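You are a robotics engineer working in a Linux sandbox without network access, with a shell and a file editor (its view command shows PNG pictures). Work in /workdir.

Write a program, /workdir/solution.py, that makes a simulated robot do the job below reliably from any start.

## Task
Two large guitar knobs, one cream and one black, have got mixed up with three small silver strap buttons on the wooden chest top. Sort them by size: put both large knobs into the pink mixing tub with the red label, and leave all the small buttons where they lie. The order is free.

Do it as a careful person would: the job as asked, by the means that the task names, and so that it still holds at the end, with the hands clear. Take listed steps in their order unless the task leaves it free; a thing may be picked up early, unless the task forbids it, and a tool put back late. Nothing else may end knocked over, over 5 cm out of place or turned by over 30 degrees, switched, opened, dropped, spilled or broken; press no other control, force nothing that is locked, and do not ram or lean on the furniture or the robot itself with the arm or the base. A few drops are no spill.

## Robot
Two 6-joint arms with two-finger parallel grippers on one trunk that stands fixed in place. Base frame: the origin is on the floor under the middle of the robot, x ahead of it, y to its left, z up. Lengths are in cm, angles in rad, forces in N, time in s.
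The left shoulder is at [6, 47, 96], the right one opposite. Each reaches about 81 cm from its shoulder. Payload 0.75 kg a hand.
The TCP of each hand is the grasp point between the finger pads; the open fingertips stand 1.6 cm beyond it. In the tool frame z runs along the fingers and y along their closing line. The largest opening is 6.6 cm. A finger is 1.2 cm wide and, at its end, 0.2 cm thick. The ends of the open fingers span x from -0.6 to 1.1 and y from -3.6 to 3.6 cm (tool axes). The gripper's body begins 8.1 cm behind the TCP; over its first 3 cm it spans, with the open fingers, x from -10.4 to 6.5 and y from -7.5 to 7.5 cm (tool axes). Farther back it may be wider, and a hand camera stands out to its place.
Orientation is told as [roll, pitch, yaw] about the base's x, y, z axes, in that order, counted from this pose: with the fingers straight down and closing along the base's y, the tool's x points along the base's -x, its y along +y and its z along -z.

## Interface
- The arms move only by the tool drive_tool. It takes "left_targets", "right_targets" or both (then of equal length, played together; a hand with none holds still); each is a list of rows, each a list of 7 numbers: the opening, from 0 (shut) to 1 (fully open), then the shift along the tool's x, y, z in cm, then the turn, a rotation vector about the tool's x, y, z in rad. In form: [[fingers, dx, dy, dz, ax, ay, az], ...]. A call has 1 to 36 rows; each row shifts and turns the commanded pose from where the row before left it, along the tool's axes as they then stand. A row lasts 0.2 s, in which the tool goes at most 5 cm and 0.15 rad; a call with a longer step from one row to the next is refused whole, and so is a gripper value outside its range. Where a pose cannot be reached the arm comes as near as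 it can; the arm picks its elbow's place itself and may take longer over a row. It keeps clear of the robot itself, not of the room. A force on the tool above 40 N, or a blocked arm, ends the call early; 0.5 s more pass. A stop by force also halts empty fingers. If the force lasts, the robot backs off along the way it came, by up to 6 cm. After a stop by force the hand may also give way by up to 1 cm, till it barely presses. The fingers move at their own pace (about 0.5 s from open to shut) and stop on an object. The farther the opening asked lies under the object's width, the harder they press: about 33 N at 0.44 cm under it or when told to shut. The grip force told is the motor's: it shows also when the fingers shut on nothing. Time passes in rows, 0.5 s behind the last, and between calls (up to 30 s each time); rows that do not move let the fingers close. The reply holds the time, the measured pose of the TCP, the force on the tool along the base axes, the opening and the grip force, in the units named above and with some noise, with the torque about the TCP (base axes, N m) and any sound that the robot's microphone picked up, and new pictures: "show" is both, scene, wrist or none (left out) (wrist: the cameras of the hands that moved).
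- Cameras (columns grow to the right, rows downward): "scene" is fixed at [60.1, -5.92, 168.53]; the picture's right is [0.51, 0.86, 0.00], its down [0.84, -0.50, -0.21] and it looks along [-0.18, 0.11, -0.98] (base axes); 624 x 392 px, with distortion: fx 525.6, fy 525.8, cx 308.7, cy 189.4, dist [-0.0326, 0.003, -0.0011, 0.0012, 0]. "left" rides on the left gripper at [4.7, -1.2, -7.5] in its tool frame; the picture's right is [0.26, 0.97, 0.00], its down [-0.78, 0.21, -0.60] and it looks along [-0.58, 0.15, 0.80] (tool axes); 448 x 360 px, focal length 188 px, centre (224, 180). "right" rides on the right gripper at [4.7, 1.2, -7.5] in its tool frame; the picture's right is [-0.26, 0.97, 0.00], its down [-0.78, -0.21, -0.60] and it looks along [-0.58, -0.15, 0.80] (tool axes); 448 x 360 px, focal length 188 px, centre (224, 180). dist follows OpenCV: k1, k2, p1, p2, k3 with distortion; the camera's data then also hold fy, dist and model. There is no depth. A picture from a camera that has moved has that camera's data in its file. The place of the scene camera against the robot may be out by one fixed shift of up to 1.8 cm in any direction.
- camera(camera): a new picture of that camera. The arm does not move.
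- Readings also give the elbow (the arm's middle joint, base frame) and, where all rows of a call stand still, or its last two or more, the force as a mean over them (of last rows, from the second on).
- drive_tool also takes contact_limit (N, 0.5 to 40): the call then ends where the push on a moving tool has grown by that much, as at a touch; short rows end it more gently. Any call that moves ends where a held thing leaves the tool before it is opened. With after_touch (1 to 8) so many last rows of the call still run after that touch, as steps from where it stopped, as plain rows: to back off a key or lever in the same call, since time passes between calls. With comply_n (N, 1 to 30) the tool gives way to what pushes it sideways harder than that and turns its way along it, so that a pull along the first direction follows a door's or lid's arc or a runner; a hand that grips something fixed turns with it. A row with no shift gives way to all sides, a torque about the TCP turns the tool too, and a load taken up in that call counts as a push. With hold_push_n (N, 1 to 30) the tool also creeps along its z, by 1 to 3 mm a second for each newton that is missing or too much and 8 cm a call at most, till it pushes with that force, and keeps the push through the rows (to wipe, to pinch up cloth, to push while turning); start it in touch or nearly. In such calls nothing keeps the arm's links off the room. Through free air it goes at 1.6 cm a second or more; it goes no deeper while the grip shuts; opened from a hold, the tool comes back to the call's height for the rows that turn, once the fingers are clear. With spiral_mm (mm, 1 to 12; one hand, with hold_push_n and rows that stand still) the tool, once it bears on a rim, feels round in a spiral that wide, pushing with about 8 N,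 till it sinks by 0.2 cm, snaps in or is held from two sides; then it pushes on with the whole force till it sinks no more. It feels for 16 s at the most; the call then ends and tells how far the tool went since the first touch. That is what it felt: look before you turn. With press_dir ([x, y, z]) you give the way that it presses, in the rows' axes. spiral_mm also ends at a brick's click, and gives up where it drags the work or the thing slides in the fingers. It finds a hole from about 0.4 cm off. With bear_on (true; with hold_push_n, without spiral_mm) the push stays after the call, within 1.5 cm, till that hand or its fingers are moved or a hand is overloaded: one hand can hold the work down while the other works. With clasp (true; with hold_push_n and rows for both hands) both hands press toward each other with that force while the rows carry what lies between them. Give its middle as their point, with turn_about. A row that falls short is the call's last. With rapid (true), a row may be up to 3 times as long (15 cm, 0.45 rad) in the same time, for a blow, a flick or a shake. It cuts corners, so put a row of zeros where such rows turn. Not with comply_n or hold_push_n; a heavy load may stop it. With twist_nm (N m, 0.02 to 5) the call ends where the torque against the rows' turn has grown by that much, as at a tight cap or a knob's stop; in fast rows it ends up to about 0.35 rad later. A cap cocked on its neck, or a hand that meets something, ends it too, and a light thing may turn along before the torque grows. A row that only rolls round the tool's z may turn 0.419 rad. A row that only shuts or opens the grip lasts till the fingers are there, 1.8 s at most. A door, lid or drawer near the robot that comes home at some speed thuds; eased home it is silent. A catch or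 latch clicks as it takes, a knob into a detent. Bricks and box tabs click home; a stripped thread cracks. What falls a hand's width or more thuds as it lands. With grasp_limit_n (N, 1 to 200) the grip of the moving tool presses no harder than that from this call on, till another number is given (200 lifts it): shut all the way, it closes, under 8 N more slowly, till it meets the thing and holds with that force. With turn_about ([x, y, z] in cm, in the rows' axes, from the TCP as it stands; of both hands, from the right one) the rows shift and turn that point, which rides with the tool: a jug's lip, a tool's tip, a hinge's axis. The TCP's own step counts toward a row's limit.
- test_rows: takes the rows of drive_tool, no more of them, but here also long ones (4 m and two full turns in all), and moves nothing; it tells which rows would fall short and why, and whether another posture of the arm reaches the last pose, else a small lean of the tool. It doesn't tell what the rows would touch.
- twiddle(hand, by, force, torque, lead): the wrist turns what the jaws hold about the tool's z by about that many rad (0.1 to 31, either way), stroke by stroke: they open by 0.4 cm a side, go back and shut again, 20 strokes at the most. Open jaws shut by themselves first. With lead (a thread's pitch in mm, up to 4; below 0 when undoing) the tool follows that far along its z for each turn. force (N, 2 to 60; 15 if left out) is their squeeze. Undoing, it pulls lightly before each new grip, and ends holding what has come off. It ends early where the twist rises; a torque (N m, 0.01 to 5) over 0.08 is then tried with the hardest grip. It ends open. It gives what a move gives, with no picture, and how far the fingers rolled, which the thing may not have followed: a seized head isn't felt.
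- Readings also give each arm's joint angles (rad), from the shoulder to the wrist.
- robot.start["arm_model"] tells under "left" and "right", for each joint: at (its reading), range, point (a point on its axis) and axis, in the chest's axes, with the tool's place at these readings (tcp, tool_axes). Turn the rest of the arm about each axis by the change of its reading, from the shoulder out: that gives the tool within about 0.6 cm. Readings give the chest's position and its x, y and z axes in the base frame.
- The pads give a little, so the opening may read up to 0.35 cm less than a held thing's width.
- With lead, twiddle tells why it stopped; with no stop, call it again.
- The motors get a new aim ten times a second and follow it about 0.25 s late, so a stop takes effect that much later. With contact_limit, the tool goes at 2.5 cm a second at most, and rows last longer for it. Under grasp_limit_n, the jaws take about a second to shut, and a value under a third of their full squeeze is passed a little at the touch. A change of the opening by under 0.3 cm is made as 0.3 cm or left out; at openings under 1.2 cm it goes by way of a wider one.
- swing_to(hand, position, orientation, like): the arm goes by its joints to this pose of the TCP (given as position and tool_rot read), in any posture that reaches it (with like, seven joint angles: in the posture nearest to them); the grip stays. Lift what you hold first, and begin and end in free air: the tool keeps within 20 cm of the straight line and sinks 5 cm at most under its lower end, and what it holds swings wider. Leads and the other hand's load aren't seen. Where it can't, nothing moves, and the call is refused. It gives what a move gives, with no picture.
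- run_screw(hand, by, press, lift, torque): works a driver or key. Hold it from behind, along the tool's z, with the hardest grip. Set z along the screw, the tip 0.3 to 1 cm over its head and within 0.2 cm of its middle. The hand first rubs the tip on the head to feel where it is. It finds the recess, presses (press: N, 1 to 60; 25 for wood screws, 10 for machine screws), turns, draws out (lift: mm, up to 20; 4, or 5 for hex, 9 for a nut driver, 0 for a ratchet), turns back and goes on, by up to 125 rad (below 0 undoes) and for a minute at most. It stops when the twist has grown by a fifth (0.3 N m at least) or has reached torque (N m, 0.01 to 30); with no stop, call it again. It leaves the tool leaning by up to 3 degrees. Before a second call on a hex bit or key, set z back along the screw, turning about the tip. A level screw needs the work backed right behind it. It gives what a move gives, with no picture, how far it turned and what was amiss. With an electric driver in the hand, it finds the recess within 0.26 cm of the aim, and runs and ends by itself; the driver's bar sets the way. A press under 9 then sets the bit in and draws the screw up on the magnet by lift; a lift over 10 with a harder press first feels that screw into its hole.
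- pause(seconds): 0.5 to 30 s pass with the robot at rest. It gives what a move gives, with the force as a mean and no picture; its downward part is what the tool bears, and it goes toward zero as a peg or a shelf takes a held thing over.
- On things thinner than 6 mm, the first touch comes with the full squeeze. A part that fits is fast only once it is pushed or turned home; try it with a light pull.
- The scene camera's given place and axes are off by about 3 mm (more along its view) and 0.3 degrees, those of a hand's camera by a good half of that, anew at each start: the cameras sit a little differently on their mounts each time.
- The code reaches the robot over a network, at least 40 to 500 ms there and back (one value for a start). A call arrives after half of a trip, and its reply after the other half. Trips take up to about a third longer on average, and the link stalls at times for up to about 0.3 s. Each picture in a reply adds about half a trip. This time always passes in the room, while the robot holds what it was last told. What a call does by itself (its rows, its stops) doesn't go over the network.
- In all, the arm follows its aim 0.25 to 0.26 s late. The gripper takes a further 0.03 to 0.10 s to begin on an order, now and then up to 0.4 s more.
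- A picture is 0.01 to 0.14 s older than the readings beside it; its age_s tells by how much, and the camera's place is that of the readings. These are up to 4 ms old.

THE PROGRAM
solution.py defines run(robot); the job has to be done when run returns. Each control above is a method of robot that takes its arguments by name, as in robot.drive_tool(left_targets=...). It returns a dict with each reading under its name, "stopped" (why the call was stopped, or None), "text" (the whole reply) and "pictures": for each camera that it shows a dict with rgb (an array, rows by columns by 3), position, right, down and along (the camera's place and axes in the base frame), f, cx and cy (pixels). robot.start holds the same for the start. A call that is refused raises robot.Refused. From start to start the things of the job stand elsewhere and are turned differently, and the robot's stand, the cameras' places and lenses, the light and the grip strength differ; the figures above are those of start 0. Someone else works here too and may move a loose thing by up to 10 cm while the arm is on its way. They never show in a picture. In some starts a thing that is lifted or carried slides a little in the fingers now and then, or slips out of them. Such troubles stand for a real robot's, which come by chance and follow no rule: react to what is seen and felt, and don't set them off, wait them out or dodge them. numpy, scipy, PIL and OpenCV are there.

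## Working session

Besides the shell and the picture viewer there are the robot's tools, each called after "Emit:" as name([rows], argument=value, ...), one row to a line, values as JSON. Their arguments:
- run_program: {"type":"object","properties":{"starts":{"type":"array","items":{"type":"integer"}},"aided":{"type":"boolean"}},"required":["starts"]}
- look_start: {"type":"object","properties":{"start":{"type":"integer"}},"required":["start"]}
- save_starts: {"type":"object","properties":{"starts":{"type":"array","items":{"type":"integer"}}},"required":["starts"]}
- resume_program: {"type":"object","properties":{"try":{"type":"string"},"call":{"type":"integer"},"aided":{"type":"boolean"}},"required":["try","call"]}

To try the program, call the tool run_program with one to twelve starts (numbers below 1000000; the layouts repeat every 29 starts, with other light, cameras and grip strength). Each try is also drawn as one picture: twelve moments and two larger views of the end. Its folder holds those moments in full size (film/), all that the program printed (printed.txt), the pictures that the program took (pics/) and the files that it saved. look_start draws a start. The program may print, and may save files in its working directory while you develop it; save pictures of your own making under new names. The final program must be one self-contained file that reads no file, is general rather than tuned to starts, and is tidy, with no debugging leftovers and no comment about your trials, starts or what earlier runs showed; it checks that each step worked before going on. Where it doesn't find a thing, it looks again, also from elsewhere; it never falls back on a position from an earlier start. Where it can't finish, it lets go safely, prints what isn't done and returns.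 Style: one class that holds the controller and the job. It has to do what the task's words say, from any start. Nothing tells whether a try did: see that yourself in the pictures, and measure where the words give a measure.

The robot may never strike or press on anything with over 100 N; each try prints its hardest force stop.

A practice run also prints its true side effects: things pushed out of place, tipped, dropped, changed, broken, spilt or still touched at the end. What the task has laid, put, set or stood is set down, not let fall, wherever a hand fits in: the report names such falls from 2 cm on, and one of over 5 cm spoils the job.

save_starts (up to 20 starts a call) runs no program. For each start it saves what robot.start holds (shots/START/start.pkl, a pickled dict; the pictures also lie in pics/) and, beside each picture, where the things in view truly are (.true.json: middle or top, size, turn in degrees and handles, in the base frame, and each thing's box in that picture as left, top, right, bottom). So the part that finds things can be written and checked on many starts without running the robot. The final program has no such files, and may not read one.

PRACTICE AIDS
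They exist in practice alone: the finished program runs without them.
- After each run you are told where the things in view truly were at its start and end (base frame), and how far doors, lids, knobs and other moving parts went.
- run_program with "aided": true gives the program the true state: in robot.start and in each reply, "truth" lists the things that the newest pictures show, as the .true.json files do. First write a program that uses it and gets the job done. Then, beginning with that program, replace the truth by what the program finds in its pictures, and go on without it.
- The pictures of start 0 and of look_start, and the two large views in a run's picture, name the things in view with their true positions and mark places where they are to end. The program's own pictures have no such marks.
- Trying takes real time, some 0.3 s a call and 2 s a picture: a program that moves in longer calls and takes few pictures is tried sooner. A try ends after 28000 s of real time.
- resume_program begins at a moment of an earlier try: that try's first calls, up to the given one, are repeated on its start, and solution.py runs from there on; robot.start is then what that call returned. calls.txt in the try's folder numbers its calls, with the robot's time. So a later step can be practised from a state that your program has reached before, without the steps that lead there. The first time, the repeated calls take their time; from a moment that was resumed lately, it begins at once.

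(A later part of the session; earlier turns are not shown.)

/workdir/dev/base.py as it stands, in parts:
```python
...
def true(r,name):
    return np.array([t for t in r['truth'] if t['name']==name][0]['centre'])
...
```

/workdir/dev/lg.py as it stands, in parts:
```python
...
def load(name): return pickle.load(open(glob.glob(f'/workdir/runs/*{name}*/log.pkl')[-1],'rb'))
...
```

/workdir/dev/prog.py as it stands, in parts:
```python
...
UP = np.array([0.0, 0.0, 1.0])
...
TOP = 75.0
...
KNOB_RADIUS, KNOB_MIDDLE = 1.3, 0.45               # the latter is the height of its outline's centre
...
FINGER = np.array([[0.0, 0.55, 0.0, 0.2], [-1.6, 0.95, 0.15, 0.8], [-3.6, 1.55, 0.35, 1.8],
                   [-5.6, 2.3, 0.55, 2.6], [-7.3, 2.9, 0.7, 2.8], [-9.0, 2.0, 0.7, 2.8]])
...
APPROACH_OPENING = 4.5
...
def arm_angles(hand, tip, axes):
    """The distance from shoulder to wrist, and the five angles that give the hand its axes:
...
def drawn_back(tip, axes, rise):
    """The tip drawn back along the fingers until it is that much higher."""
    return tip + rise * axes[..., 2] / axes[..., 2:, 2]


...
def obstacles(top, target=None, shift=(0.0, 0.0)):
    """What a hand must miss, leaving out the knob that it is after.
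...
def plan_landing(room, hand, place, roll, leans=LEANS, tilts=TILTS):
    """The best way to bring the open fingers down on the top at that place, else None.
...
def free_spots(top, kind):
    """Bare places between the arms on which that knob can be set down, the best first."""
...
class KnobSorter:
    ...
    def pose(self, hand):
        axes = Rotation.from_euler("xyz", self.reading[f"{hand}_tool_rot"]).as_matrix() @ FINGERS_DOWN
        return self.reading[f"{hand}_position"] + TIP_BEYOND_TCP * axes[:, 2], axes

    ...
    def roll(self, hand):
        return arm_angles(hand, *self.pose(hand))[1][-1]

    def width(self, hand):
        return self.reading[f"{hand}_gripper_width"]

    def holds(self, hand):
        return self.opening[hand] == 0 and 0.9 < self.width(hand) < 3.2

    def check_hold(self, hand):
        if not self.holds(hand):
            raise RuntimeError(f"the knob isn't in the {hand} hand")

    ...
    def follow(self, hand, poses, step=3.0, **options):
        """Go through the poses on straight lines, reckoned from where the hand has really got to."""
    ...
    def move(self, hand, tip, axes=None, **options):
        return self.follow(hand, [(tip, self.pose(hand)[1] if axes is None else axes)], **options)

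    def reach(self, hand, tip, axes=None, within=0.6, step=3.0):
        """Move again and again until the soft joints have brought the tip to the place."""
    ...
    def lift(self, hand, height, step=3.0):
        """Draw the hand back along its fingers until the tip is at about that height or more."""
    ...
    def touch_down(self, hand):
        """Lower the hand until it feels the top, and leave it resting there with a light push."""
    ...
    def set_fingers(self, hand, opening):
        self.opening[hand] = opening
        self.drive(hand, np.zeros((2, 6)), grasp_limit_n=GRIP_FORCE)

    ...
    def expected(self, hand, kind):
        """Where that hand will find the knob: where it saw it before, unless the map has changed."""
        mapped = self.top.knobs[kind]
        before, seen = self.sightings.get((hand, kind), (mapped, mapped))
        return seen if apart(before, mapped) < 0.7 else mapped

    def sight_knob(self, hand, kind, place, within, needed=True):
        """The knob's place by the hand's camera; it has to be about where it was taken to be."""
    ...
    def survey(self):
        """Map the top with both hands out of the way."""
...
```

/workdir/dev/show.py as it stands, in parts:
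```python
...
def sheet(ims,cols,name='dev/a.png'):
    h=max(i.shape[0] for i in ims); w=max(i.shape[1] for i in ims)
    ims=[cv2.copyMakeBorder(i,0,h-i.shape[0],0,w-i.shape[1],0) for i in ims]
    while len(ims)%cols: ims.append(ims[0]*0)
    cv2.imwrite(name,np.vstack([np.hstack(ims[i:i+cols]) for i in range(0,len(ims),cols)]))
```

View /workdir/dev/a.png

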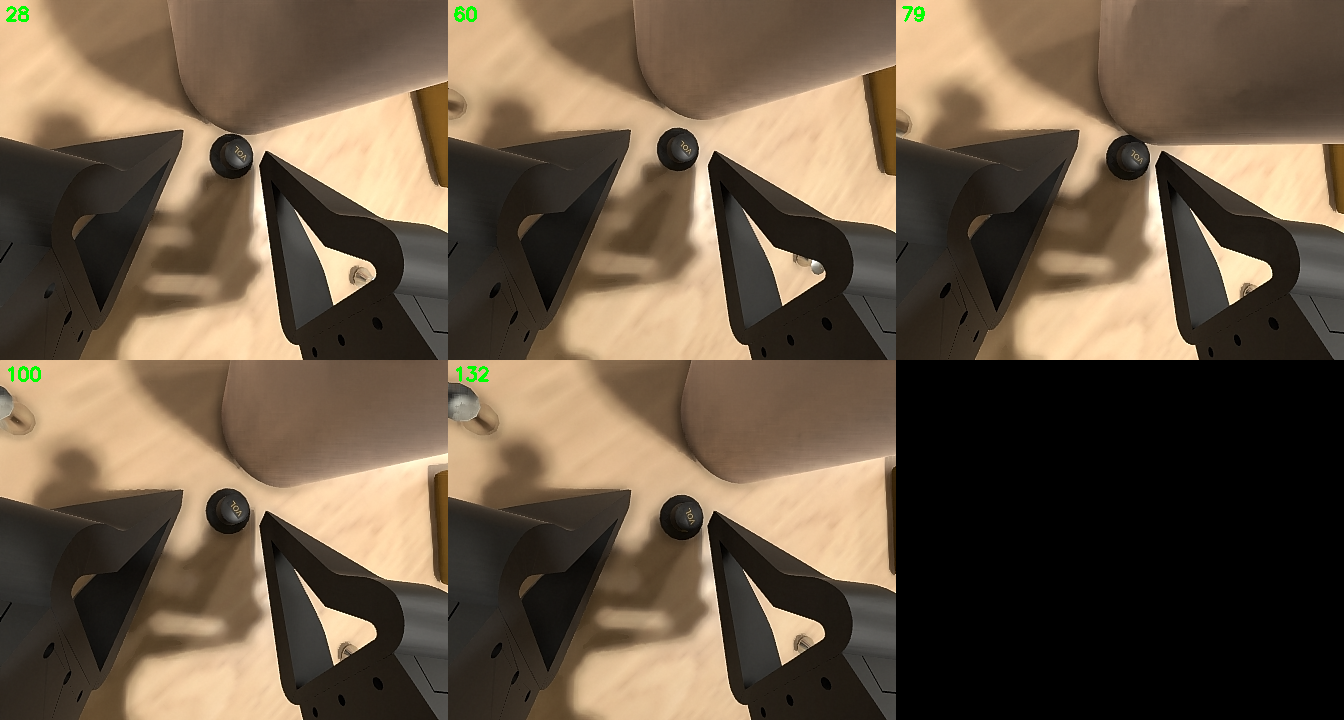

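```bash
cd /workdir; cat > dev/exp1.py <<'EOF'


# ---- grasp experiment
import json, traceback, sys
class Exp(KnobSorter):
    def truth(self, hand, kind):
        r = self.robot.camera(camera=hand)
        for t in r.get('truth', []):
            if t['name'] == kind + ' volume knob':
                return list(t['centre']) + [t.get('tilt')]
    def trial(self, hand, kind, P, rec):
        place = self.expected(hand, kind)
        room = obstacles(self.top, kind, (place - self.top.knobs[kind])[:2])
        plan = plan_landing(room, hand, place, self.roll(hand), np.radians(P['lean'] + np.array([-2., 0, 2])), [np.radians(P['tilt'])])
        if plan is None:
            plan = plan_landing(room, hand, place, self.roll(hand))
        axes = plan.axes
        rec['lean_'] = float(np.degrees(plan.lean)); rec['tilt_'] = float(np.degrees(plan.tilt))
        self.opening[hand] = P['open']
        self.reach(hand, drawn_back(place + 2.0 * UP, axes, 6.0), axes)
        place = self.sight_knob(hand, kind, place, 4.5)
        self.reach(hand, drawn_back(place + 2.0 * UP, axes, 0.7), within=0.5, step=1.5)
        place = self.sight_knob(hand, kind, place, 1.5)
        fwd = axes[:, 0] * [1, 1, 0]; fwd /= np.linalg.norm(fwd)
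        self.reach(hand, np.append((place + P['bias'] * fwd)[:2], min(self.tip(hand)[2], TOP + 2.5)), within=0.25)
        globals()['PRESS_DEPTH'] = P['press']
        self.touch_down(hand)
        tip, axes = self.pose(hand)
        table = tip[2] - FINGER[0, 1] * abs(axes[2, 0]) - P['open'] / 2 * abs(axes[2, 1])
        place = self.sight_knob(hand, kind, np.append(place[:2], table + KNOB_MIDDLE), 1.5)
        rec['along'] = float((place - tip) @ fwd); rec['across'] = float(((place - tip) * [1, 1, 0]) @ axes[:, 1])
        rec['tip'] = tip.tolist(); rec['D'] = float(arm_angles(hand, tip, axes)[0]); rec['F'] = list(self.reading[hand + '_wrist_force'])
        rec['t0'] = self.truth(hand, kind)
        self.taken = SimpleNamespace(kind=kind, tip=tip, axes=axes)
        globals()['GRIP_FORCE'] = P['force']
        self.set_fingers(hand, 0.0)
        rec['w0'] = self.width(hand); rec['tip1'] = self.tip(hand).tolist(); rec['ay'] = self.pose(hand)[1][:, 1].tolist()
        rec['t1'] = self.truth(hand, kind)
        self.check_hold(hand)
        if P['lift'] == 'back':
            self.lift(hand, TOP + 4.0, step=1.5)
        elif P['lift'] == 'up':
            self.move(hand, self.tip(hand) + 7.5 * UP, step=1.5)
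        elif P['lift'] == 'slow':
            self.move(hand, self.tip(hand) + 7.5 * UP, step=0.5)
        else:
            self.move(hand, self.tip(hand) + 7.5 * UP, step=4.0)
        rec['w1'] = self.width(hand); rec['tip2'] = self.tip(hand).tolist()
        rec['t2'] = self.truth(hand, kind)
        self.check_hold(hand)
        here = self.tip(hand)
        self.follow(hand, [(drawn_back(here, axes, 8.0), axes), (here + UP, axes), (drawn_back(here, axes, 8.0), axes), (here + UP, axes)], step=3.5)
        self.reading = self.robot.pause(seconds=8)
        rec['w2'] = self.width(hand)
        rec['t3'] = self.truth(hand, kind)
        self.check_hold(hand)
        rec['ok'] = True
    def put(self, hand, spot):
        globals()['PRESS_DEPTH'] = 1.0
        self.reach(hand, np.append(spot[:2], TOP + 2.5), within=1.0, step=2.0)
        self.touch_down(hand)
        self.set_fingers(hand, APPROACH_OPENING)
        self.lift(hand, TOP + 4.0, step=1.5)
    def sort(self):
        rng = np.random.default_rng(int(abs(self.robot.start['left_position'][0]) * 1000 + abs(self.robot.start['right_position'][1]) * 77))
        recs = []; home = None
        for i in range(NTRIALS):
            P = draw(rng); rec = dict(P); recs.append(rec)
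            try:
                self.survey()
                kind = 'black'
                if home is None: home = self.top.knobs[kind]
                if i == NTRIALS // 2 - 1 or (i >= NTRIALS // 2 and home[1] > 12): home = free_spots(self.top, kind)[0]
                hand = 'right' if i >= NTRIALS // 2 and self.top.knobs[kind][0] < 43 and self.top.knobs[kind][1] < 11 else 'left'
                rec['hand'] = hand
                self.trial(hand, kind, P, rec)
                self.put(hand, home)
            except (RuntimeError, self.robot.Refused) as e:
                rec['err'] = str(e)[:80]
                try:
                    if self.holds(hand): self.put(hand, home)
                except Exception: pass
            except Exception:
                rec['err'] = traceback.format_exc()[-200:]
        json.dump(recs, open('recs.json', 'w'))
        print(sum(r.get('ok', 0) for r in recs), 'of', len(recs))
NTRIALS = 16
def draw(rng):
    return dict(lean=float(rng.uniform(14, 37)), tilt=0.0, bias=float(rng.uniform(-0.2, 0.7)), force=float(rng.choice([3, 5, 8, 14])),
                press=float(rng.choice([1.0, 1.8, 3.0])), lift=str(rng.choice(['back', 'up', 'slow', 'fast'])), open=float(rng.choice([3.8, 4.5])))
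def run(robot):
    Exp(robot).sort()
EOF
cat dev/prog.py dev/exp1.py > solution.py; python3 -c "import ast;ast.parse(open('/workdir/solution.py').read())"
python3 - <<'EOF'
import json
for s in range(29):
    d=json.load(open(f'/workdir/shots/{s}/pics/000_scene.true.json'))
    g=lambda n:[t['centre'][:2] for t in d if n in t['name']][:1]
    print(s,*g('cream vol'),*g('black vol'),*g('mixing'))
EOF
```

```text
Traceback (most recent call last):
  File "<stdin>", line 5, in <module>
  File "<stdin>", line 4, in <lambda>
TypeError: string indices must be integers, not 'str'
```

```bash
cd /workdir; python3 - <<'EOF'
import json
for s in range(29):
    d=json.load(open(f'/workdir/shots/{s}/pics/000_scene.true.json'))['things']
    g=lambda n:[t['centre'][:2] for t in d if n in t['name']][:1]
    print(s,*g('cream vol'),*g('black vol'),*g('mixing'))
EOF
```

```text
0 [46.2, -0.1] [56.6, 16.5] [57.0, -5.0]
1 [47.3, -9.2] [49.3, 5.3] [53.8, -22.2]
2 [49.2, -0.2] [55.2, 8.2] [54.2, -10.7]
3 [59.8, -2.5] [59.0, 5.0] [62.7, -12.9]
4 [54.2, 2.7] [51.2, 13.1] [58.9, -14.2]
5 [50.5, 3.3] [53.9, 17.6] [53.5, -12.0]
6 [51.4, 0.5] [54.9, 7.2] [56.2, -16.9]
7 [45.8, 9.3] [56.5, 16.1] [52.3, -3.0]
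8 [45.7, -6.4] [46.2, 10.3] [57.2, -14.8]
9 [46.1, -0.3] [48.6, 17.0] [51.0, -10.4]
10 [46.1, -2.5] [49.0, 8.4] [52.2, -14.3]
11 [52.3, -1.1] [55.8, 10.9] [54.1, -14.6]
12 [53.0, 0.0] [55.3, 16.6] [57.3, -9.8]
13 [47.7, -1.6] [60.0, 15.9] [55.6, -14.3]
14 [45.8, 6.1] [47.3, 17.1] [53.1, -10.4]
15 [47.8, 0.3] [47.5, 15.9] [51.3, -10.2]
16 [52.4, 3.9] [45.4, 21.1] [55.7, -5.9]
17 [52.4, 4.3] [51.1, 13.3] [55.1, -14.2]
18 [49.2, 7.1] [62.8, 18.3] [59.3, -2.5]
19 [51.9, 10.1] [56.3, 12.9] [56.9, -3.0]
20 [48.0, 4.3] [45.1, 12.0] [53.4, -17.4]
21 [49.3, 8.9] [49.5, 21.9] [53.1, -3.3]
22 [45.5, -8.3] [45.5, 9.9] [50.9, -18.5]
23 [49.3, 0.0] [50.0, 10.6] [51.6, -14.2]
24 [48.8, 8.0] [45.6, 14.5] [52.0, -5.0]
25 [52.7, 1.6] [49.2, 8.7] [56.0, -7.7]
26 [49.2, 11.7] [54.5, 20.5] [54.3, -2.6]
27 [57.5, 4.9] [59.4, 20.8] [61.5, -10.2]
28 [48.4, 4.9] [52.4, 10.9] [52.0, -7.0]
```

Emit:
run_program(starts=[9,14,21,26], aided=true)

```text
start 9: the program ran to its end; ended at 313 s after 200 calls; force stops 1, the hardest at 40 N; side effects: hat knob black is still touched; picture: runs/009_start9/film.png
truly, at the start (base frame, cm): cream volume knob middle [46.1, -0.3, 75.7], turned -2.0 degrees; stained mixing tub middle [51.0, -10.4, 80.8], turned -146.0 degrees; black volume knob middle [48.6, 17.0, 75.7], turned 2.0 degrees; chrome strap button middle [34.0, 12.8, 75.6], turned -144.0 degrees; chrome strap button middle [53.3, 3.6, 75.6], turned 63.0 degrees; chrome strap button middle [29.8, -1.4, 75.6], turned -9.0 degrees; yellow sanding sponge middle [37.0, -20.0, 76.3]; tack cloth middle [42.0, 32.1, 75.2], its own corners [[29.5, 40.4, 75.1], [33.8, 19.2, 75.1], [54.7, 24.1, 75.3], [50.3, 44.6, 75.1]], 95% lying open; red wiping rag middle [70.0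, 23.5, 116.3], its own corners [[68.6, 33.5, 106.4], [69.0, 14.3, 106.6], [70.9, 14.4, 106.8], [70.5, 33.2, 107.1]], 8% lying open; shop radio volume knob middle [65.1, 4.8, 80.6], turned to 0.0 degrees (shut 0.0, open 270.0); top template chest drawer middle [44.4, 7.0, 64.7], slid to 0.0 (shut 0.0, open 39.3); shop radio tuning knob middle [65.1, 0.1, 80.6], turned to 0.0 degrees (shut 0.0, open 270.0); shop radio middle [70.2, 10.0, 84.6], turned -90.0 degrees
truly, at the end (base frame, cm): cream volume knob middle [46.1, -0.3, 75.7], turned -2.0 degrees; stained mixing tub middle [51.0, -10.4, 80.8], turned -146.0 degrees; black volume knob middle [36.7, 42.3, 104.3], turned 42.0 degrees; chrome strap button middle [34.0, 12.8, 75.6], turned -144.0 degrees; chrome strap button middle [53.3, 3.6, 75.6], turned 63.0 degrees; chrome strap button middle [29.8, -1.4, 75.6], turned -9.0 degrees; tack cloth middle [42.0, 32.1, 75.2], its own corners [[29.5, 40.4, 75.1], [33.8, 19.2, 75.1], [54.7, 24.1, 75.3], [50.3, 44.6, 75.1]], 95% lying open; yellow sanding sponge middle [37.0, -20.0, 76.3]; blue wiping rag middle [70.0, 47.7, 116.3], its own corners [[69.5, 57.7, 106.2], [68.6, 38.7, 107.2], [70.8, 38.6, 106.5], [71.4, 57.8, 107.3]], 8% lying open; red wiping rag middle [70.0, 23.5, 116.3], its own corners [[68.6, 33.5, 106.4], [69.0, 14.3, 106.6], [70.9, 14.4, 106.8], [70.5, 33.2, 107.1]], 8% lying open
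truly, parts that move: shop radio volume knob turns from 0 (shut) to 270 (open) degrees: 0 at the start, 0 to 0 on the way, 0 at the end; top template chest drawer slides from 0 (shut) to 393 (open) mm: 0 at the start, 0 to 0 on the way, 0 at the end; shop radio tuning knob turns from 0 (shut) to 270 (open) degrees: 0 at the start, 0 to 0 on the way, 0 at the end; second template chest drawer slides from 0 (shut) to 393 (open) mm: 0 at the start, 0 to 0 on the way, 0 at the end; third template chest drawer slides from 0 (shut) to 393 (open) mm: 0 at the start, 0 to 0 on the way, 0 at the end
5 of 16

start 14: the program ran to its end; ended at 385 s after 229 calls; force stops 5, the hardest at 44 N; side effects: none; picture: runs/009_start14/film.png
truly, at the start (base frame, cm): cream volume knob middle [45.8, 6.1, 75.7], turned 34.0 degrees; stained mixing tub middle [53.1, -10.4, 80.8], turned -5.0 degrees; black volume knob middle [47.3, 17.1, 75.7], turned -79.0 degrees; chrome strap button middle [43.1, 18.4, 75.6], turned -35.0 degrees; chrome strap button middle [58.0, 10.6, 75.6], turned -44.0 degrees; chrome strap button middle [34.0, 0.9, 75.6], turned -148.0 degrees; yellow sanding sponge middle [37.0, -15.0, 76.3]; tack cloth middle [42.0, 37.1, 75.2], its own corners [[29.5, 45.4, 75.1], [33.8, 24.2, 75.1], [54.7, 29.1, 75.3], [50.3, 49.6, 75.1]], 95% lying open; red wiping rag middle [70.0, 28.5, 116.3], its own corners [[68.7, 38.5, 106.4], [69.0, 19.3, 106.6], [70.9, 19.4, 106.8], [70.5, 38.1, 107.1]], 8% lying open; shop radio volume knob middle [65.1, 9.8, 80.6], turned to 0.0 degrees (shut 0.0, open 270.0); shop radio tuning knob middle [65.1, 5.1, 80.6], turned to 0.0 degrees (shut 0.0, open 270.0)
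truly, at the end (base frame, cm): cream volume knob middle [45.8, 6.1, 75.7], turned 34.0 degrees; stained mixing tub middle [53.1, -10.4, 80.8], turned -5.0 degrees; black volume knob middle [32.6, 8.0, 75.7], turned -52.0 degrees; chrome strap button middle [43.1, 18.5, 75.6], turned -35.0 degrees; chrome strap button middle [58.0, 10.6, 75.6], turned -44.0 degrees; chrome strap button middle [34.0, 0.9, 75.6], turned -148.0 degrees; top template chest drawer middle [44.4, 12.0, 64.7], slid to 0.0 (shut 0.0, open 39.3); yellow sanding sponge middle [37.0, -15.0, 76.3]; tack cloth middle [42.0, 37.1, 75.2], its own corners [[29.5, 45.4, 75.1], [33.8, 24.2, 75.1], [54.7, 29.1, 75.3], [50.3, 49.6, 75.1]], 95% lying open; shop radio volume knob middle [65.1, 9.8, 80.6], turned to 0.0 degrees (shut 0.0, open 270.0); shop radio tuning knob middle [65.1, 5.1, 80.6], turned to 0.0 degrees (shut 0.0, open 270.0); shop radio middle [70.2, 15.0, 84.6], turned -90.0 degrees; blue foam pad middle [68.0, -15.0, 76.5]
truly, parts that move: shop radio volume knob turns from 0 (shut) to 270 (open) degrees: 0 at the start, 0 to 0 on the way, 0 at the end; shop radio tuning knob turns from 0 (shut) to 270 (open) degrees: 0 at the start, 0 to 0 on the way, 0 at the end; top template chest drawer slides from 0 (shut) to 393 (open) mm: 0 at the start, 0 to 0 on the way, 0 at the end; second template chest drawer slides from 0 (shut) to 393 (open) mm: 0 at the start, 0 to 0 on the way, 0 at the end; third template chest drawer slides from 0 (shut) to 393 (open) mm: 0 at the start, 0 to 0 on the way, 0 at the end
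5 of 16

start 21: the program ran to its end; ended at 503 s after 312 calls; force stops 2, the hardest at 44 N; side effects: none; picture: runs/009_start21/film.png
truly, at the start (base frame, cm): cream volume knob middle [49.3, 8.9, 75.7], turned -101.0 degrees; stained mixing tub middle [53.1, -3.3, 80.8], turned -13.0 degrees; black volume knob middle [49.5, 21.9, 75.7], turned -44.0 degrees; chrome strap button middle [44.6, 16.6, 75.6], turned -19.0 degrees; chrome strap button middle [58.4, 9.1, 75.6], turned -156.0 degrees; chrome strap button middle [31.8, 6.8, 75.6], turned -39.0 degrees; yellow sanding sponge middle [37.0, -15.0, 76.3]; tack cloth middle [42.0, 37.1, 75.2], its own corners [[29.5, 45.4, 75.1], [33.8, 24.2, 75.1], [54.7, 29.1, 75.3], [50.3, 49.6, 75.1]], 95% lying open; shop radio volume knob middle [65.1, 9.8, 80.6], turned to 0.0 degrees (shut 0.0, open 270.0); top template chest drawer middle [44.4, 12.0, 64.7], slid to 0.0 (shut 0.0, open 39.3); shop radio tuning knob middle [65.1, 5.1, 80.6], turned to 0.0 degrees (shut 0.0, open 270.0); shop radio middle [70.2, 15.0, 84.6], turned -90.0 degrees
truly, at the end (base frame, cm): cream volume knob middle [49.3, 8.9, 75.7], turned -101.0 degrees; stained mixing tub middle [53.1, -3.3, 80.8], turned -13.0 degrees; black volume knob middle [37.4, -0.2, 75.7], turned -167.0 degrees; chrome strap button middle [45.2, 16.5, 75.6], turned -24.0 degrees; chrome strap button middle [58.4, 9.1, 75.6], turned -156.0 degrees; chrome strap button middle [31.8, 6.8, 75.6], turned -39.0 degrees; yellow sanding sponge middle [37.0, -15.0, 76.3]; top template chest drawer middle [44.4, 12.0, 64.7], slid to 0.0 (shut 0.0, open 39.3); shop radio tuning knob middle [65.1, 5.1, 80.6], turned to 0.0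 degrees (shut 0.0, open 270.0); shop radio volume knob middle [65.1, 9.8, 80.6], turned to 0.0 degrees (shut 0.0, open 270.0); blue foam pad middle [68.0, -15.0, 76.5]; shop radio middle [70.2, 15.0, 84.6], turned -90.0 degrees; tack cloth middle [42.0, 37.1, 75.2], its own corners [[29.5, 45.4, 75.1], [33.8, 24.2, 75.1], [54.7, 29.1, 75.3], [50.3, 49.6, 75.1]], 95% lying open
truly, parts that move: shop radio volume knob turns from 0 (shut) to 270 (open) degrees: 0 at the start, 0 to 0 on the way, 0 at the end; top template chest drawer slides from 0 (shut) to 393 (open) mm: 0 at the start, 0 to 0 on the way, 0 at the end; shop radio tuning knob turns from 0 (shut) to 270 (open) degrees: 0 at the start, 0 to 0 on the way, 0 at the end; second template chest drawer slides from 0 (shut) to 393 (open) mm: 0 at the start, 0 to 0 on the way, 0 at the end; third template chest drawer slides from 0 (shut) to 393 (open) mm: 0 at the start, 0 to 0 on the way, 0 at the end
4 of 16

start 26: the program ran to its end; ended at 377 s after 240 calls; force stops 6, the hardest at 40 N; side effects: none; picture: runs/009_start26/film.png
truly, at the start (base frame, cm): cream volume knob middle [49.2, 11.7, 75.7], turned -145.0 degrees; stained mixing tub middle [54.3, -2.6, 80.8], turned 99.0 degrees; black volume knob middle [54.5, 20.5, 75.7], turned 13.0 degrees; chrome strap button middle [45.0, 19.9, 75.6], turned -44.0 degrees; chrome strap button middle [62.4, 12.0, 75.6], turned 64.0 degrees; chrome strap button middle [43.2, 2.3, 75.6], turned 3.0 degrees; yellow sanding sponge middle [37.0, -15.0, 76.3]; red wiping rag middle [70.0, 28.5, 116.3], its own corners [[68.6, 38.5, 106.4], [69.0, 19.3, 106.6], [70.9, 19.4, 106.8], [70.5, 38.2, 107.1]], 8% lying open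; tack cloth middle [42.0, 37.1, 75.2], its own corners [[29.5, 45.4, 75.1], [33.8, 24.2, 75.1], [54.7, 29.1, 75.3], [50.3, 49.6, 75.1]], 95% lying open
truly, at the end (base frame, cm): cream volume knob middle [49.2, 11.7, 75.7], turned -145.0 degrees; stained mixing tub middle [54.3, -2.6, 80.8], turned 99.0 degrees; black volume knob middle [53.3, 19.8, 75.7], turned 51.0 degrees; chrome strap button middle [45.0, 19.9, 75.6], turned -44.0 degrees; chrome strap button middle [62.4, 12.0, 75.6], turned 64.0 degrees; chrome strap button middle [43.2, 2.3, 75.6], turned 3.0 degrees; shop radio volume knob middle [65.1, 9.8, 80.6], turned to 0.0 degrees (shut 0.0, open 270.0); top template chest drawer middle [44.4, 12.0, 64.7], slid to 0.0 (shut 0.0, open 39.3); shop radio middle [70.2, 15.0, 84.6], turned -90.0 degrees; shop radio tuning knob middle [65.1, 5.1, 80.6], turned to 0.0 degrees (shut 0.0, open 270.0); tack cloth middle [42.0, 37.1, 75.2], its own corners [[29.5, 45.4, 75.1], [33.8, 24.2, 75.1], [54.7, 29.1, 75.3], [50.3, 49.6, 75.1]], 95% lying open; blue foam pad middle [68.0, -15.0, 76.5]; yellow sanding sponge middle [37.0, -15.0, 76.3]; red wiping rag middle [70.0, 28.5, 116.3], its own corners [[68.6, 38.5, 106.4], [69.0, 19.3, 106.6], [70.9, 19.4, 106.8], [70.5, 38.2, 107.1]], 8% lying open
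truly, parts that move: shop radio volume knob turns from 0 (shut) to 270 (open) degrees: 0 at the start, 0 to 0 on the way, 0 at the end; shop radio tuning knob turns from 0 (shut) to 270 (open) degrees: 0 at the start, 0 to 0 on the way, 0 at the end; top template chest drawer slides from 0 (shut) to 393 (open) mm: 0 at the start, 0 to 0 on the way, 0 at the end; second template chest drawer slides from 0 (shut) to 393 (open) mm: 0 at the start, 0 to 0 on the way, 0 at the end; third template chest drawer slides from 0 (shut) to 393 (open) mm: 0 at the start, 0 to 0 on the way, 0 at the end
1 of 16
```

```bash
cd /workdir; cat > dev/ex.py <<'EOF'
import json,glob,sys,numpy as np
for f in sorted(sum([glob.glob(f'/workdir/runs/{a}_*/recs.json') for a in sys.argv[1:]],[])):
    print(f.split('/')[-2])
    for r in json.load(open(f)):
        g=lambda k,p=2: f"{r[k]:.{p}f}" if k in r else '-'
        t=lambda k: (f"{r[k][3]:.0f}" if r.get(k) else '-')
        print(r.get('hand','-')[0],'L'+g('lean_',0),'F'+g('force',0),'p'+g('press',1),r['lift'],'o'+g('open',1),'al',g('along'),'ac',g('across'),'D'+g('D',0),'w',g('w0'),g('w1'),g('w2'),'tilt',t('t0'),t('t1'),t('t2'),t('t3'),'OK' if r.get('ok') else '',r.get('err','').replace('stopped in ','').replace('hand','')[:52])
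EOF
python3 dev/ex.py 009
```

```text
009_start14
l L21 F8 p3.0 slow o3.8 al - ac - D- w - - - tilt - - - -  row 4 (left ): the force on the tool passed its limi
l L18 F14 p1.0 slow o3.8 al -0.24 ac -0.35 D45 w 2.31 2.31 2.31 tilt 0 1 2 3 OK 
l L21 F14 p1.0 slow o4.5 al -0.89 ac -0.20 D45 w 1.56 1.55 1.54 tilt 0 1 4 1 OK 
l L29 F5 p3.0 up o4.5 al - ac - D- w - - - tilt - - - -  row 4 (left ): the force on the tool passed its limi
l L17 F5 p1.0 back o3.8 al -0.21 ac -0.34 D45 w 2.42 2.42 2.42 tilt 0 1 1 2 OK 
l L- F5 p3.0 back o4.5 al - ac - D- w - - - tilt - - - -  ial(, kind, P, rec)
    ~~~~~~~~~~^^^^^^^^^^^^^^^^^^
l L- F14 p3.0 back o3.8 al - ac - D- w - - - tilt - - - -  ial(, kind, P, rec)
    ~~~~~~~~~~^^^^^^^^^^^^^^^^^^
l L19 F3 p1.0 up o4.5 al -0.56 ac -0.39 D45 w 1.43 - - tilt 0 0 - -  row 4 (left ): the held thing left the tool; the com
l L- F8 p1.8 up o4.5 al - ac - D- w - - - tilt - - - -  ial(, kind, P, rec)
    ~~~~~~~~~~^^^^^^^^^^^^^^^^^^
l L20 F5 p1.8 slow o3.8 al - ac - D- w - - - tilt - - - -  row 3 (left ): the force on the tool passed its limi
l L20 F14 p1.0 slow o3.8 al -0.40 ac -0.30 D42 w 2.41 2.40 2.40 tilt 0 0 1 3 OK 
r L23 F5 p3.0 fast o4.5 al - ac - D- w - - - tilt - - - -  row 4 (right ): the force on the tool passed its lim
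l L- F8 p3.0 back o3.8 al - ac - D- w - - - tilt - - - -  ial(, kind, P, rec)
    ~~~~~~~~~~^^^^^^^^^^^^^^^^^^
l L- F14 p1.0 slow o4.5 al - ac - D- w - - - tilt - - - -  ial(, kind, P, rec)
    ~~~~~~~~~~^^^^^^^^^^^^^^^^^^
r L19 F8 p1.8 fast o3.8 al -0.35 ac 0.22 D54 w 2.40 2.39 2.39 tilt 0 0 2 3 OK 
r L21 F8 p3.0 up o4.5 al - ac - D- w - - - tilt - - - -  row 4 (right ): the force on the tool passed its lim
009_start21
l L32 F14 p1.0 slow o4.5 al -0.36 ac 0.19 D50 w 2.28 2.28 2.28 tilt 0 0 2 2 OK row 3 (left ): the held thing left the tool; the com
l L21 F5 p1.0 slow o4.5 al -0.68 ac 0.16 D42 w 1.48 1.48 - tilt 0 0 3 -  row 9 (left ): the held thing left the tool; the com
l L26 F3 p1.8 slow o3.8 al -0.45 ac -0.05 D49 w 3.19 0.00 - tilt 0 0 0 -  the knob isn't in the left 
l L19 F8 p1.8 slow o3.8 al -0.53 ac -0.31 D49 w 3.84 - - tilt 0 0 - -  the knob isn't in the left 
l L24 F5 p1.8 fast o3.8 al -0.10 ac -0.21 D50 w 3.95 - - tilt 0 0 - -  the knob isn't in the left 
l L20 F8 p1.8 back o4.5 al -0.03 ac -0.64 D50 w 4.52 - - tilt 0 0 - -  the knob isn't in the left 
l L28 F8 p1.0 fast o4.5 al -0.14 ac 0.04 D50 w 2.39 2.39 2.39 tilt 0 1 1 2 OK 
l L33 F14 p3.0 slow o3.8 al - ac - D- w - - - tilt - - - -  row 4 (left ): the force on the tool passed its limi
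l L18 F14 p1.8 slow o3.8 al -0.68 ac -0.17 D51 w 3.08 0.00 - tilt 0 0 0 -  the knob isn't in the left 
l L19 F3 p1.0 slow o4.5 al -0.48 ac -0.13 D50 w 4.64 - - tilt 0 0 - -  the knob isn't in the left 
l L26 F3 p1.8 back o4.5 al -0.49 ac -0.13 D51 w 4.60 - - tilt 0 0 - -  the knob isn't in the left 
l L22 F3 p3.0 slow o3.8 al - ac - D- w - - - tilt - - - -  row 4 (left ): the force on the tool passed its limi
l L21 F14 p1.0 back o4.5 al -0.13 ac 0.13 D52 w 2.36 2.36 2.36 tilt 0 1 3 2 OK 
r L17 F5 p3.0 up o3.8 al - ac - D- w - - - tilt - - - -  the right  doesn't see the black knob
l L16 F3 p1.8 slow o3.8 al -0.11 ac -0.10 D52 w 3.99 - - tilt 0 0 - -  the knob isn't in the left 
l L27 F8 p1.0 slow o4.5 al -0.45 ac -0.32 D52 w 2.01 1.67 1.67 tilt 0 0 2 3 OK 
009_start26
l L33 F3 p1.8 up o3.8 al - ac - D- w - - - tilt - - - -  the left  doesn't see the black knob
l L32 F8 p3.0 slow o3.8 al - ac - D- w - - - tilt - - - -  row 4 (left ): the force on the tool passed its limi
l L31 F5 p1.0 slow o3.8 al -0.16 ac -0.16 D53 w 2.38 2.38 2.38 tilt 0 0 2 3 OK 
l L23 F14 p3.0 fast o4.5 al - ac - D- w - - - tilt - - - -  row 4 (left ): the force on the tool passed its limi
l L18 F14 p1.8 fast o3.8 al - ac - D- w - - - tilt - - - -  the left  doesn't see the black knob
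l L20 F5 p3.0 back o3.8 al - ac - D- w - - - tilt - - - -  row 4 (left ): the force on the tool passed its limi
l L29 F8 p1.8 back o4.5 al -0.24 ac 0.05 D51 w 4.68 - - tilt 0 0 - -  the knob isn't in the left 
l L19 F8 p1.0 up o4.5 al - ac - D- w - - - tilt - - - -  the left  doesn't see the black knob
l L24 F5 p1.8 slow o4.5 al - ac - D- w - - - tilt - - - -  the left  doesn't see the black knob
l L18 F8 p3.0 back o3.8 al - ac - D- w - - - tilt - - - -  row 4 (left ): the force on the tool passed its limi
l L18 F14 p1.8 slow o4.5 al - ac - D- w - - - tilt - - - -  the left  doesn't see the black knob
l L26 F8 p3.0 slow o4.5 al - ac - D- w - - - tilt - - - -  row 4 (left ): the force on the tool passed its limi
l L19 F5 p1.8 fast o3.8 al -0.36 ac 0.31 D51 w 3.89 - - tilt 0 0 - -  the knob isn't in the left 
l L25 F5 p1.8 up o4.5 al - ac - D- w - - - tilt - - - -  the left  doesn't see the black knob
l L20 F8 p3.0 fast o3.8 al - ac - D- w - - - tilt - - - -  row 4 (left ): the force on the tool passed its limi
l L21 F5 p1.8 slow o3.8 al -0.96 ac 0.31 D51 w 4.03 - - tilt 0 0 - -  the knob isn't in the left 
009_start9
l L19 F8 p1.8 slow o4.5 al -0.32 ac 0.39 D48 w 2.45 2.42 2.42 tilt 0 0 4 1 OK 
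l L25 F8 p1.8 up o4.5 al 0.09 ac 0.42 D47 w 2.30 2.30 2.30 tilt 0 0 4 2 OK 
l L27 F5 p1.0 up o4.5 al -0.12 ac 0.36 D47 w 2.42 2.42 2.42 tilt 0 0 3 1 OK 
l L17 F3 p1.8 fast o3.8 al -0.15 ac 0.25 D49 w 2.40 2.40 2.40 tilt 0 0 2 2 OK 
l L22 F3 p1.0 up o3.8 al -0.48 ac 0.34 D48 w 2.40 2.40 2.40 tilt 0 0 3 2 OK 
l L32 F5 p1.8 slow o4.5 al 0.09 ac 0.11 D53 w 5.00 - - tilt 0 0 - -  the knob isn't in the left 
l L21 F14 p3.0 up o3.8 al - ac - D- w - - - tilt - - - -  row 4 (left ): the force on the tool passed its limi
l L22 F14 p1.8 back o4.5 al -0.15 ac -0.10 D52 w 3.40 - - tilt 0 0 - -  the knob isn't in the left 
- L- F5 p3.0 up o4.5 al - ac - D- w - - - tilt - - - -      = 'right' if i >= NTRIALS // 2 and self.top.knob
- L- F8 p1.0 back o3.8 al - ac - D- w - - - tilt - - - -      = 'right' if i >= NTRIALS // 2 and self.top.knob
- L- F3 p1.0 up o3.8 al - ac - D- w - - - tilt - - - -      = 'right' if i >= NTRIALS // 2 and self.top.knob
- L- F5 p3.0 fast o3.8 al - ac - D- w - - - tilt - - - -      = 'right' if i >= NTRIALS // 2 and self.top.knob
- L- F8 p3.0 slow o4.5 al - ac - D- w - - - tilt - - - -      = 'right' if i >= NTRIALS // 2 and self.top.knob
- L- F3 p1.0 back o3.8 al - ac - D- w - - - tilt - - - -      = 'right' if i >= NTRIALS // 2 and self.top.knob
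- L- F14 p1.8 fast o4.5 al - ac - D- w - - - tilt - - - -      = 'right' if i >= NTRIALS // 2 and self.top.knob
- L- F8 p1.8 up o3.8 al - ac - D- w - - - tilt - - - -      = 'right' if i >= NTRIALS // 2 and self.top.knob
```

```bash
cd /workdir; python3 - <<'EOF'
import json,glob,numpy as np
for f in sorted(glob.glob('runs/009_*/recs.json')):
    print(f)
    for r in json.load(open(f)):
        if 'F' in r: print(r['hand'][0],'p',r['press'],'lim',r['force'],'Fz',r['F'][2],'tip',np.round(r['tip'],2),'d',np.round(np.subtract(r['tip1'],r['tip']),2),'w',r['w0'],'knob',r['t0'][:2],r['t1'][:2], 'ayz',round(r['ay'][2],3))
    print([r['err'][-90:] for r in json.load(open(f)) if 'Error' in r.get('err','')][:1])
EOF
ls runs/009_start26/pics | head -80 | tr '\n' ' '; head -c 1500 runs/009_start26/calls.txt
```

```text
runs/009_start14/recs.json
l p 1.0 lim 14.0 Fz 12.4 tip [47.45 16.9  75.36] d [-0.03 -0.32 -0.04] w 2.31 knob [47.3, 17.1] [47.1, 16.6] ayz -0.007
l p 1.0 lim 14.0 Fz 11.0 tip [47.89 15.41 75.46] d [-0.05 -0.2  -0.04] w 1.56 knob [47.1, 15.8] [46.7, 15.5] ayz 0.006
l p 1.0 lim 5.0 Fz 9.8 tip [46.57 15.4  75.42] d [-0.01 -0.17 -0.05] w 2.42 knob [46.5, 15.6] [46.3, 15.3] ayz 0.0
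l p 1.0 lim 3.0 Fz 10.5 tip [46.95 15.14 75.46] d [ 0.14 -0.07 -0.06] w 1.43 knob [46.6, 15.6] [45.9, 15.4] ayz -0.007
l p 1.0 lim 14.0 Fz 14.1 tip [44.85 16.25 75.54] d [ 0.01 -0.33 -0.02] w 2.41 knob [44.7, 16.4] [44.5, 15.8] ayz -0.007
r p 1.8 lim 8.0 Fz 14.6 tip [33.33  7.07 74.86] d [-0.47  0.29 -0.03] w 2.4 knob [33.0, 7.3] [32.5, 7.5] ayz -0.003
[" plan.axes\n           ^^^^^^^^^\nAttributeError: 'NoneType' object has no attribute 'axes'\n"]
runs/009_start21/recs.json
l p 1.0 lim 14.0 Fz 7.4 tip [49.52 21.92 75.12] d [-0.05  0.09 -0.02] w 2.28 knob [49.5, 21.9] [49.2, 22.0] ayz 0.006
l p 1.0 lim 5.0 Fz 15.9 tip [44.52 18.04 75.13] d [ 0.85  0.19 -0.02] w 1.48 knob [44.1, 18.9] [44.8, 19.6] ayz -0.022
l p 1.8 lim 3.0 Fz 12.1 tip [43.46 22.6  75.  ] d [ 0.2  -0.01 -0.02] w 3.19 knob [43.3, 22.4] [43.3, 22.4] ayz 0.011
l p 1.8 lim 8.0 Fz 22.8 tip [43.22 22.92 74.91] d [-0.03 -0.01 -0.  ] w 3.84 knob [43.1, 22.3] [43.1, 22.3] ayz 0.016
l p 1.8 lim 5.0 Fz 25.8 tip [43.24 22.33 74.93] d [ 0.01 -0.    0.  ] w 3.95 knob [43.1, 22.3] [43.1, 22.3] ayz 0.017
l p 1.8 lim 8.0 Fz 26.2 tip [43.42 22.13 74.9 ] d [-0.02 -0.02  0.  ] w 4.52 knob [43.1, 22.3] [43.1, 22.3] ayz 0.017
l p 1.0 lim 8.0 Fz 5.4 tip [43.01 22.22 75.02] d [ 0.07  0.   -0.03] w 2.39 knob [43.1, 22.3] [43.1, 22.3] ayz 0.011
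l p 1.8 lim 14.0 Fz 21.1 tip [50.6  22.13 75.07] d [-0.24  0.13 -0.06] w 3.08 knob [50.0, 21.7] [50.0, 21.7] ayz 0.015
l p 1.0 lim 3.0 Fz 11.2 tip [50.06 21.91 75.09] d [ 0.02 -0.02 -0.01] w 4.64 knob [49.6, 21.8] [49.6, 21.8] ayz 0.02
l p 1.8 lim 3.0 Fz 14.3 tip [50.01 21.88 75.09] d [ 0.01 -0.02 -0.01] w 4.6 knob [49.6, 21.8] [49.6, 21.8] ayz 0.017
l p 1.0 lim 14.0 Fz 9.0 tip [49.57 21.78 75.09] d [ 0.36 -0.14 -0.03] w 2.36 knob [49.6, 21.8] [49.8, 21.6] ayz 0.009
l p 1.8 lim 3.0 Fz 20.5 tip [43.89  8.52 75.01] d [ 0.02 -0.05  0.01] w 3.99 knob [43.7, 8.8] [43.7, 8.8] ayz 0.017
l p 1.0 lim 8.0 Fz 7.9 tip [44.19  8.4  75.09] d [ 0.12 -0.18 -0.03] w 2.01 knob [43.7, 8.8] [43.6, 8.4] ayz 0.004
[]
runs/009_start26/recs.json
l p 1.0 lim 5.0 Fz 8.8 tip [49.76 15.18 75.38] d [ 0.1  -0.08  0.  ] w 2.38 knob [50.0, 15.1] [49.9, 15.1] ayz -0.009
l p 1.8 lim 8.0 Fz 20.8 tip [53.32 19.63 75.31] d [ 0.11 -0.09 -0.01] w 4.68 knob [53.3, 19.8] [53.3, 19.8] ayz -0.004
l p 1.8 lim 5.0 Fz 19.8 tip [53.29 19.92 75.15] d [ 0.04 -0.02  0.02] w 3.89 knob [53.3, 19.8] [53.3, 19.8] ayz -0.0
l p 1.8 lim 5.0 Fz 20.6 tip [53.32 19.33 75.17] d [ 0.06 -0.03  0.  ] w 4.03 knob [53.3, 19.8] [53.3, 19.8] ayz 0.007
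[]
runs/009_start9/recs.json
l p 1.8 lim 8.0 Fz 23.4 tip [49.03 16.73 74.78] d [ 0.86  0.11 -0.01] w 2.45 knob [48.6, 17.0] [50.1, 17.3] ayz -0.035
l p 1.8 lim 8.0 Fz 24.2 tip [49.81 17.73 74.79] d [ 0.95  0.17 -0.02] w 2.3 knob [49.6, 17.6] [51.3, 17.8] ayz -0.02
l p 1.0 lim 5.0 Fz 11.6 tip [49.84 17.07 74.81] d [ 0.47 -0.02 -0.06] w 2.42 knob [49.8, 17.2] [50.8, 17.3] ayz -0.014
l p 1.8 lim 3.0 Fz 21.4 tip [50.16 17.49 74.81] d [ 0.63  0.06 -0.06] w 2.4 knob [49.8, 17.6] [51.0, 17.8] ayz -0.009
l p 1.0 lim 3.0 Fz 9.4 tip [50.   16.99 74.8 ] d [ 0.29 -0.01 -0.03] w 2.4 knob [49.6, 17.4] [50.5, 17.7] ayz -0.003
l p 1.8 lim 5.0 Fz 18.6 tip [49.65 17.71 75.53] d [ 0.15 -0.13  0.01] w 5.0 knob [49.5, 17.9] [49.5, 17.9] ayz -0.002
l p 1.8 lim 14.0 Fz 20.9 tip [49.92 18.02 75.41] d [-0.26  0.17 -0.09] w 3.4 knob [49.5, 17.9] [49.5, 17.9] ayz 0.015
["'left'\n                                            ~~~~~~~~~~~~~~^^^^^^\nKeyError: 'black'\n"]
000_left.json 000_left.png 000_right.json 000_right.png 000_scene.json 000_scene.png 004_scene.json 004_scene.png 008_left.json 008_left.png 011_left.json 011_left.png 015_scene.json 015_scene.png 019_left.json 019_left.png 022_left.json 022_left.png 030_scene.json 030_scene.png 035_left.json 035_left.png 038_left.json 038_left.png 044_left.json 044_left.png 045_left.json 045_left.png 048_left.json 048_left.png 050_left.json 050_left.png 055_left.json 055_left.png 065_scene.json 065_scene.png 070_left.json 070_left.png 073_left.json 073_left.png 081_scene.json 081_scene.png 085_left.json 085_left.png 089_left.json 089_left.png 095_left.json 095_left.png 098_scene.json 098_scene.png 102_left.json 102_left.png 106_left.json 106_left.png 113_scene.json 113_scene.png 116_left.json 116_left.png 119_left.json 119_left.png 125_left.json 125_left.png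 126_left.json 126_left.png 129_left.json 129_left.png 132_scene.json 132_scene.png 135_left.json 135_left.png 138_left.json 138_left.png 144_left.json 144_left.png 147_scene.json 147_scene.png 151_left.json 151_left.png 154_left.json 154_left.png 1 3.5 s drive_tool
2 7.2 s drive_tool
3 7.5 s camera
4 14.7 s drive_tool
5 15.9 s pause
6 16.1 s camera
7 18.0 s drive_tool
8 19.4 s pause
9 19.6 s camera
10 22.1 s drive_tool
11 25.7 s drive_tool
12 25.9 s camera
13 33.4 s drive_tool
14 34.6 s pause
15 34.9 s camera
16 36.8 s drive_tool
17 38.0 s pause
18 38.3 s camera
19 39.4 s drive_tool
20 41.8 s drive_tool
21 43.5 s drive_tool
22 46.0 s drive_tool
23 48.8 s drive_tool
24 49.0 s camera
25 52.8 s drive_tool
26 53.8 s drive_tool
27 55.0 s pause
28 55.2 s camera
29 57.1 s drive_tool
30 58.4 s pause
31 58.6 s camera
32 59.7 s drive_tool
33 62.0 s drive_tool
34 63.1 s drive_tool
35 64.4 s pause
36 64.6 s camera
37 65.0 s camera
38 67.5 s drive_tool
39 67.7 s camera
40 71.8 s drive_tool
41 72.0 s camera
42 76.1 s drive_tool
43 84.9 s pause
44 85.1 s camera
45 87.0 s drive_tool
46 89.3 s drive_tool
47 90.4 s drive_tool
48 92.6 s drive_tool
49 94.4 s drive_tool
50 96.5 s drive_tool
51 99.1 s drive_tool
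52 99.3 s camera
53 102.8 s drive_tool
54 103.8 s drive_tool
55 105.0 s pause
56 105.3 s camera
57 107.0 s drive_tool
58 108.2 s pause
59 108.5 s camera
60 109.6 s drive_tool
61 112.1 s drive_tool
62 113.8 s drive_tool
63 116.2 s drive_tool
64 118.5 s drive_tool
65 118.8 s camera
66 122.5 s drive_tool
67 123.4 s drive_tool
68 124.7 s pause
69 124.9 s camera
70 126.6 s drive_tool
71 127.9 s pause
72 128.1 s camera
73 129.2 s drive_tool
74 131.7 s drive_tool
75 133.1 s drive_tool
76 134.3 s pause
77 134.6 s camera
78 137.1 s drive_to
```

```bash
cd /workdir; cat dev/show.py | head -30; python3 - <<'EOF'
import sys;sys.path.insert(0,'dev')
import cv2,glob
from show import sheet
ims=[]
for f in ['009_start26/pics/008_left','009_start26/pics/011_left','009_start26/pics/070_left','009_start26/pics/073_left','009_start26/pics/135_left','009_start26/pics/144_left']:
    im=cv2.imread(f'runs/{f}.png'); cv2.putText(im,f[-8:],(5,20),0,.6,(0,255,0),2); ims.append(im)
sheet(ims,3,'dev/a.png')
EOF
cat runs/009_start26/pics/011_left.json
```

```text
import sys,pickle,cv2,numpy as np
def sheet(ims,cols,name='dev/a.png'):
    h=max(i.shape[0] for i in ims); w=max(i.shape[1] for i in ims)
    ims=[cv2.copyMakeBorder(i,0,h-i.shape[0],0,w-i.shape[1],0) for i in ims]
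    while len(ims)%cols: ims.append(ims[0]*0)
    cv2.imwrite(name,np.vstack([np.hstack(ims[i:i+cols]) for i in range(0,len(ims),cols)]))
{"position": [52.29, 20.03, 88.7], "right": [0.8622, -0.4836, 0.1507], "down": [-0.4974, -0.8645, 0.0719], "along": [0.0956, -0.137, -0.986], "f": 187.7, "cx": 224.0, "cy": 180.0, "age_s": 0.093}
```

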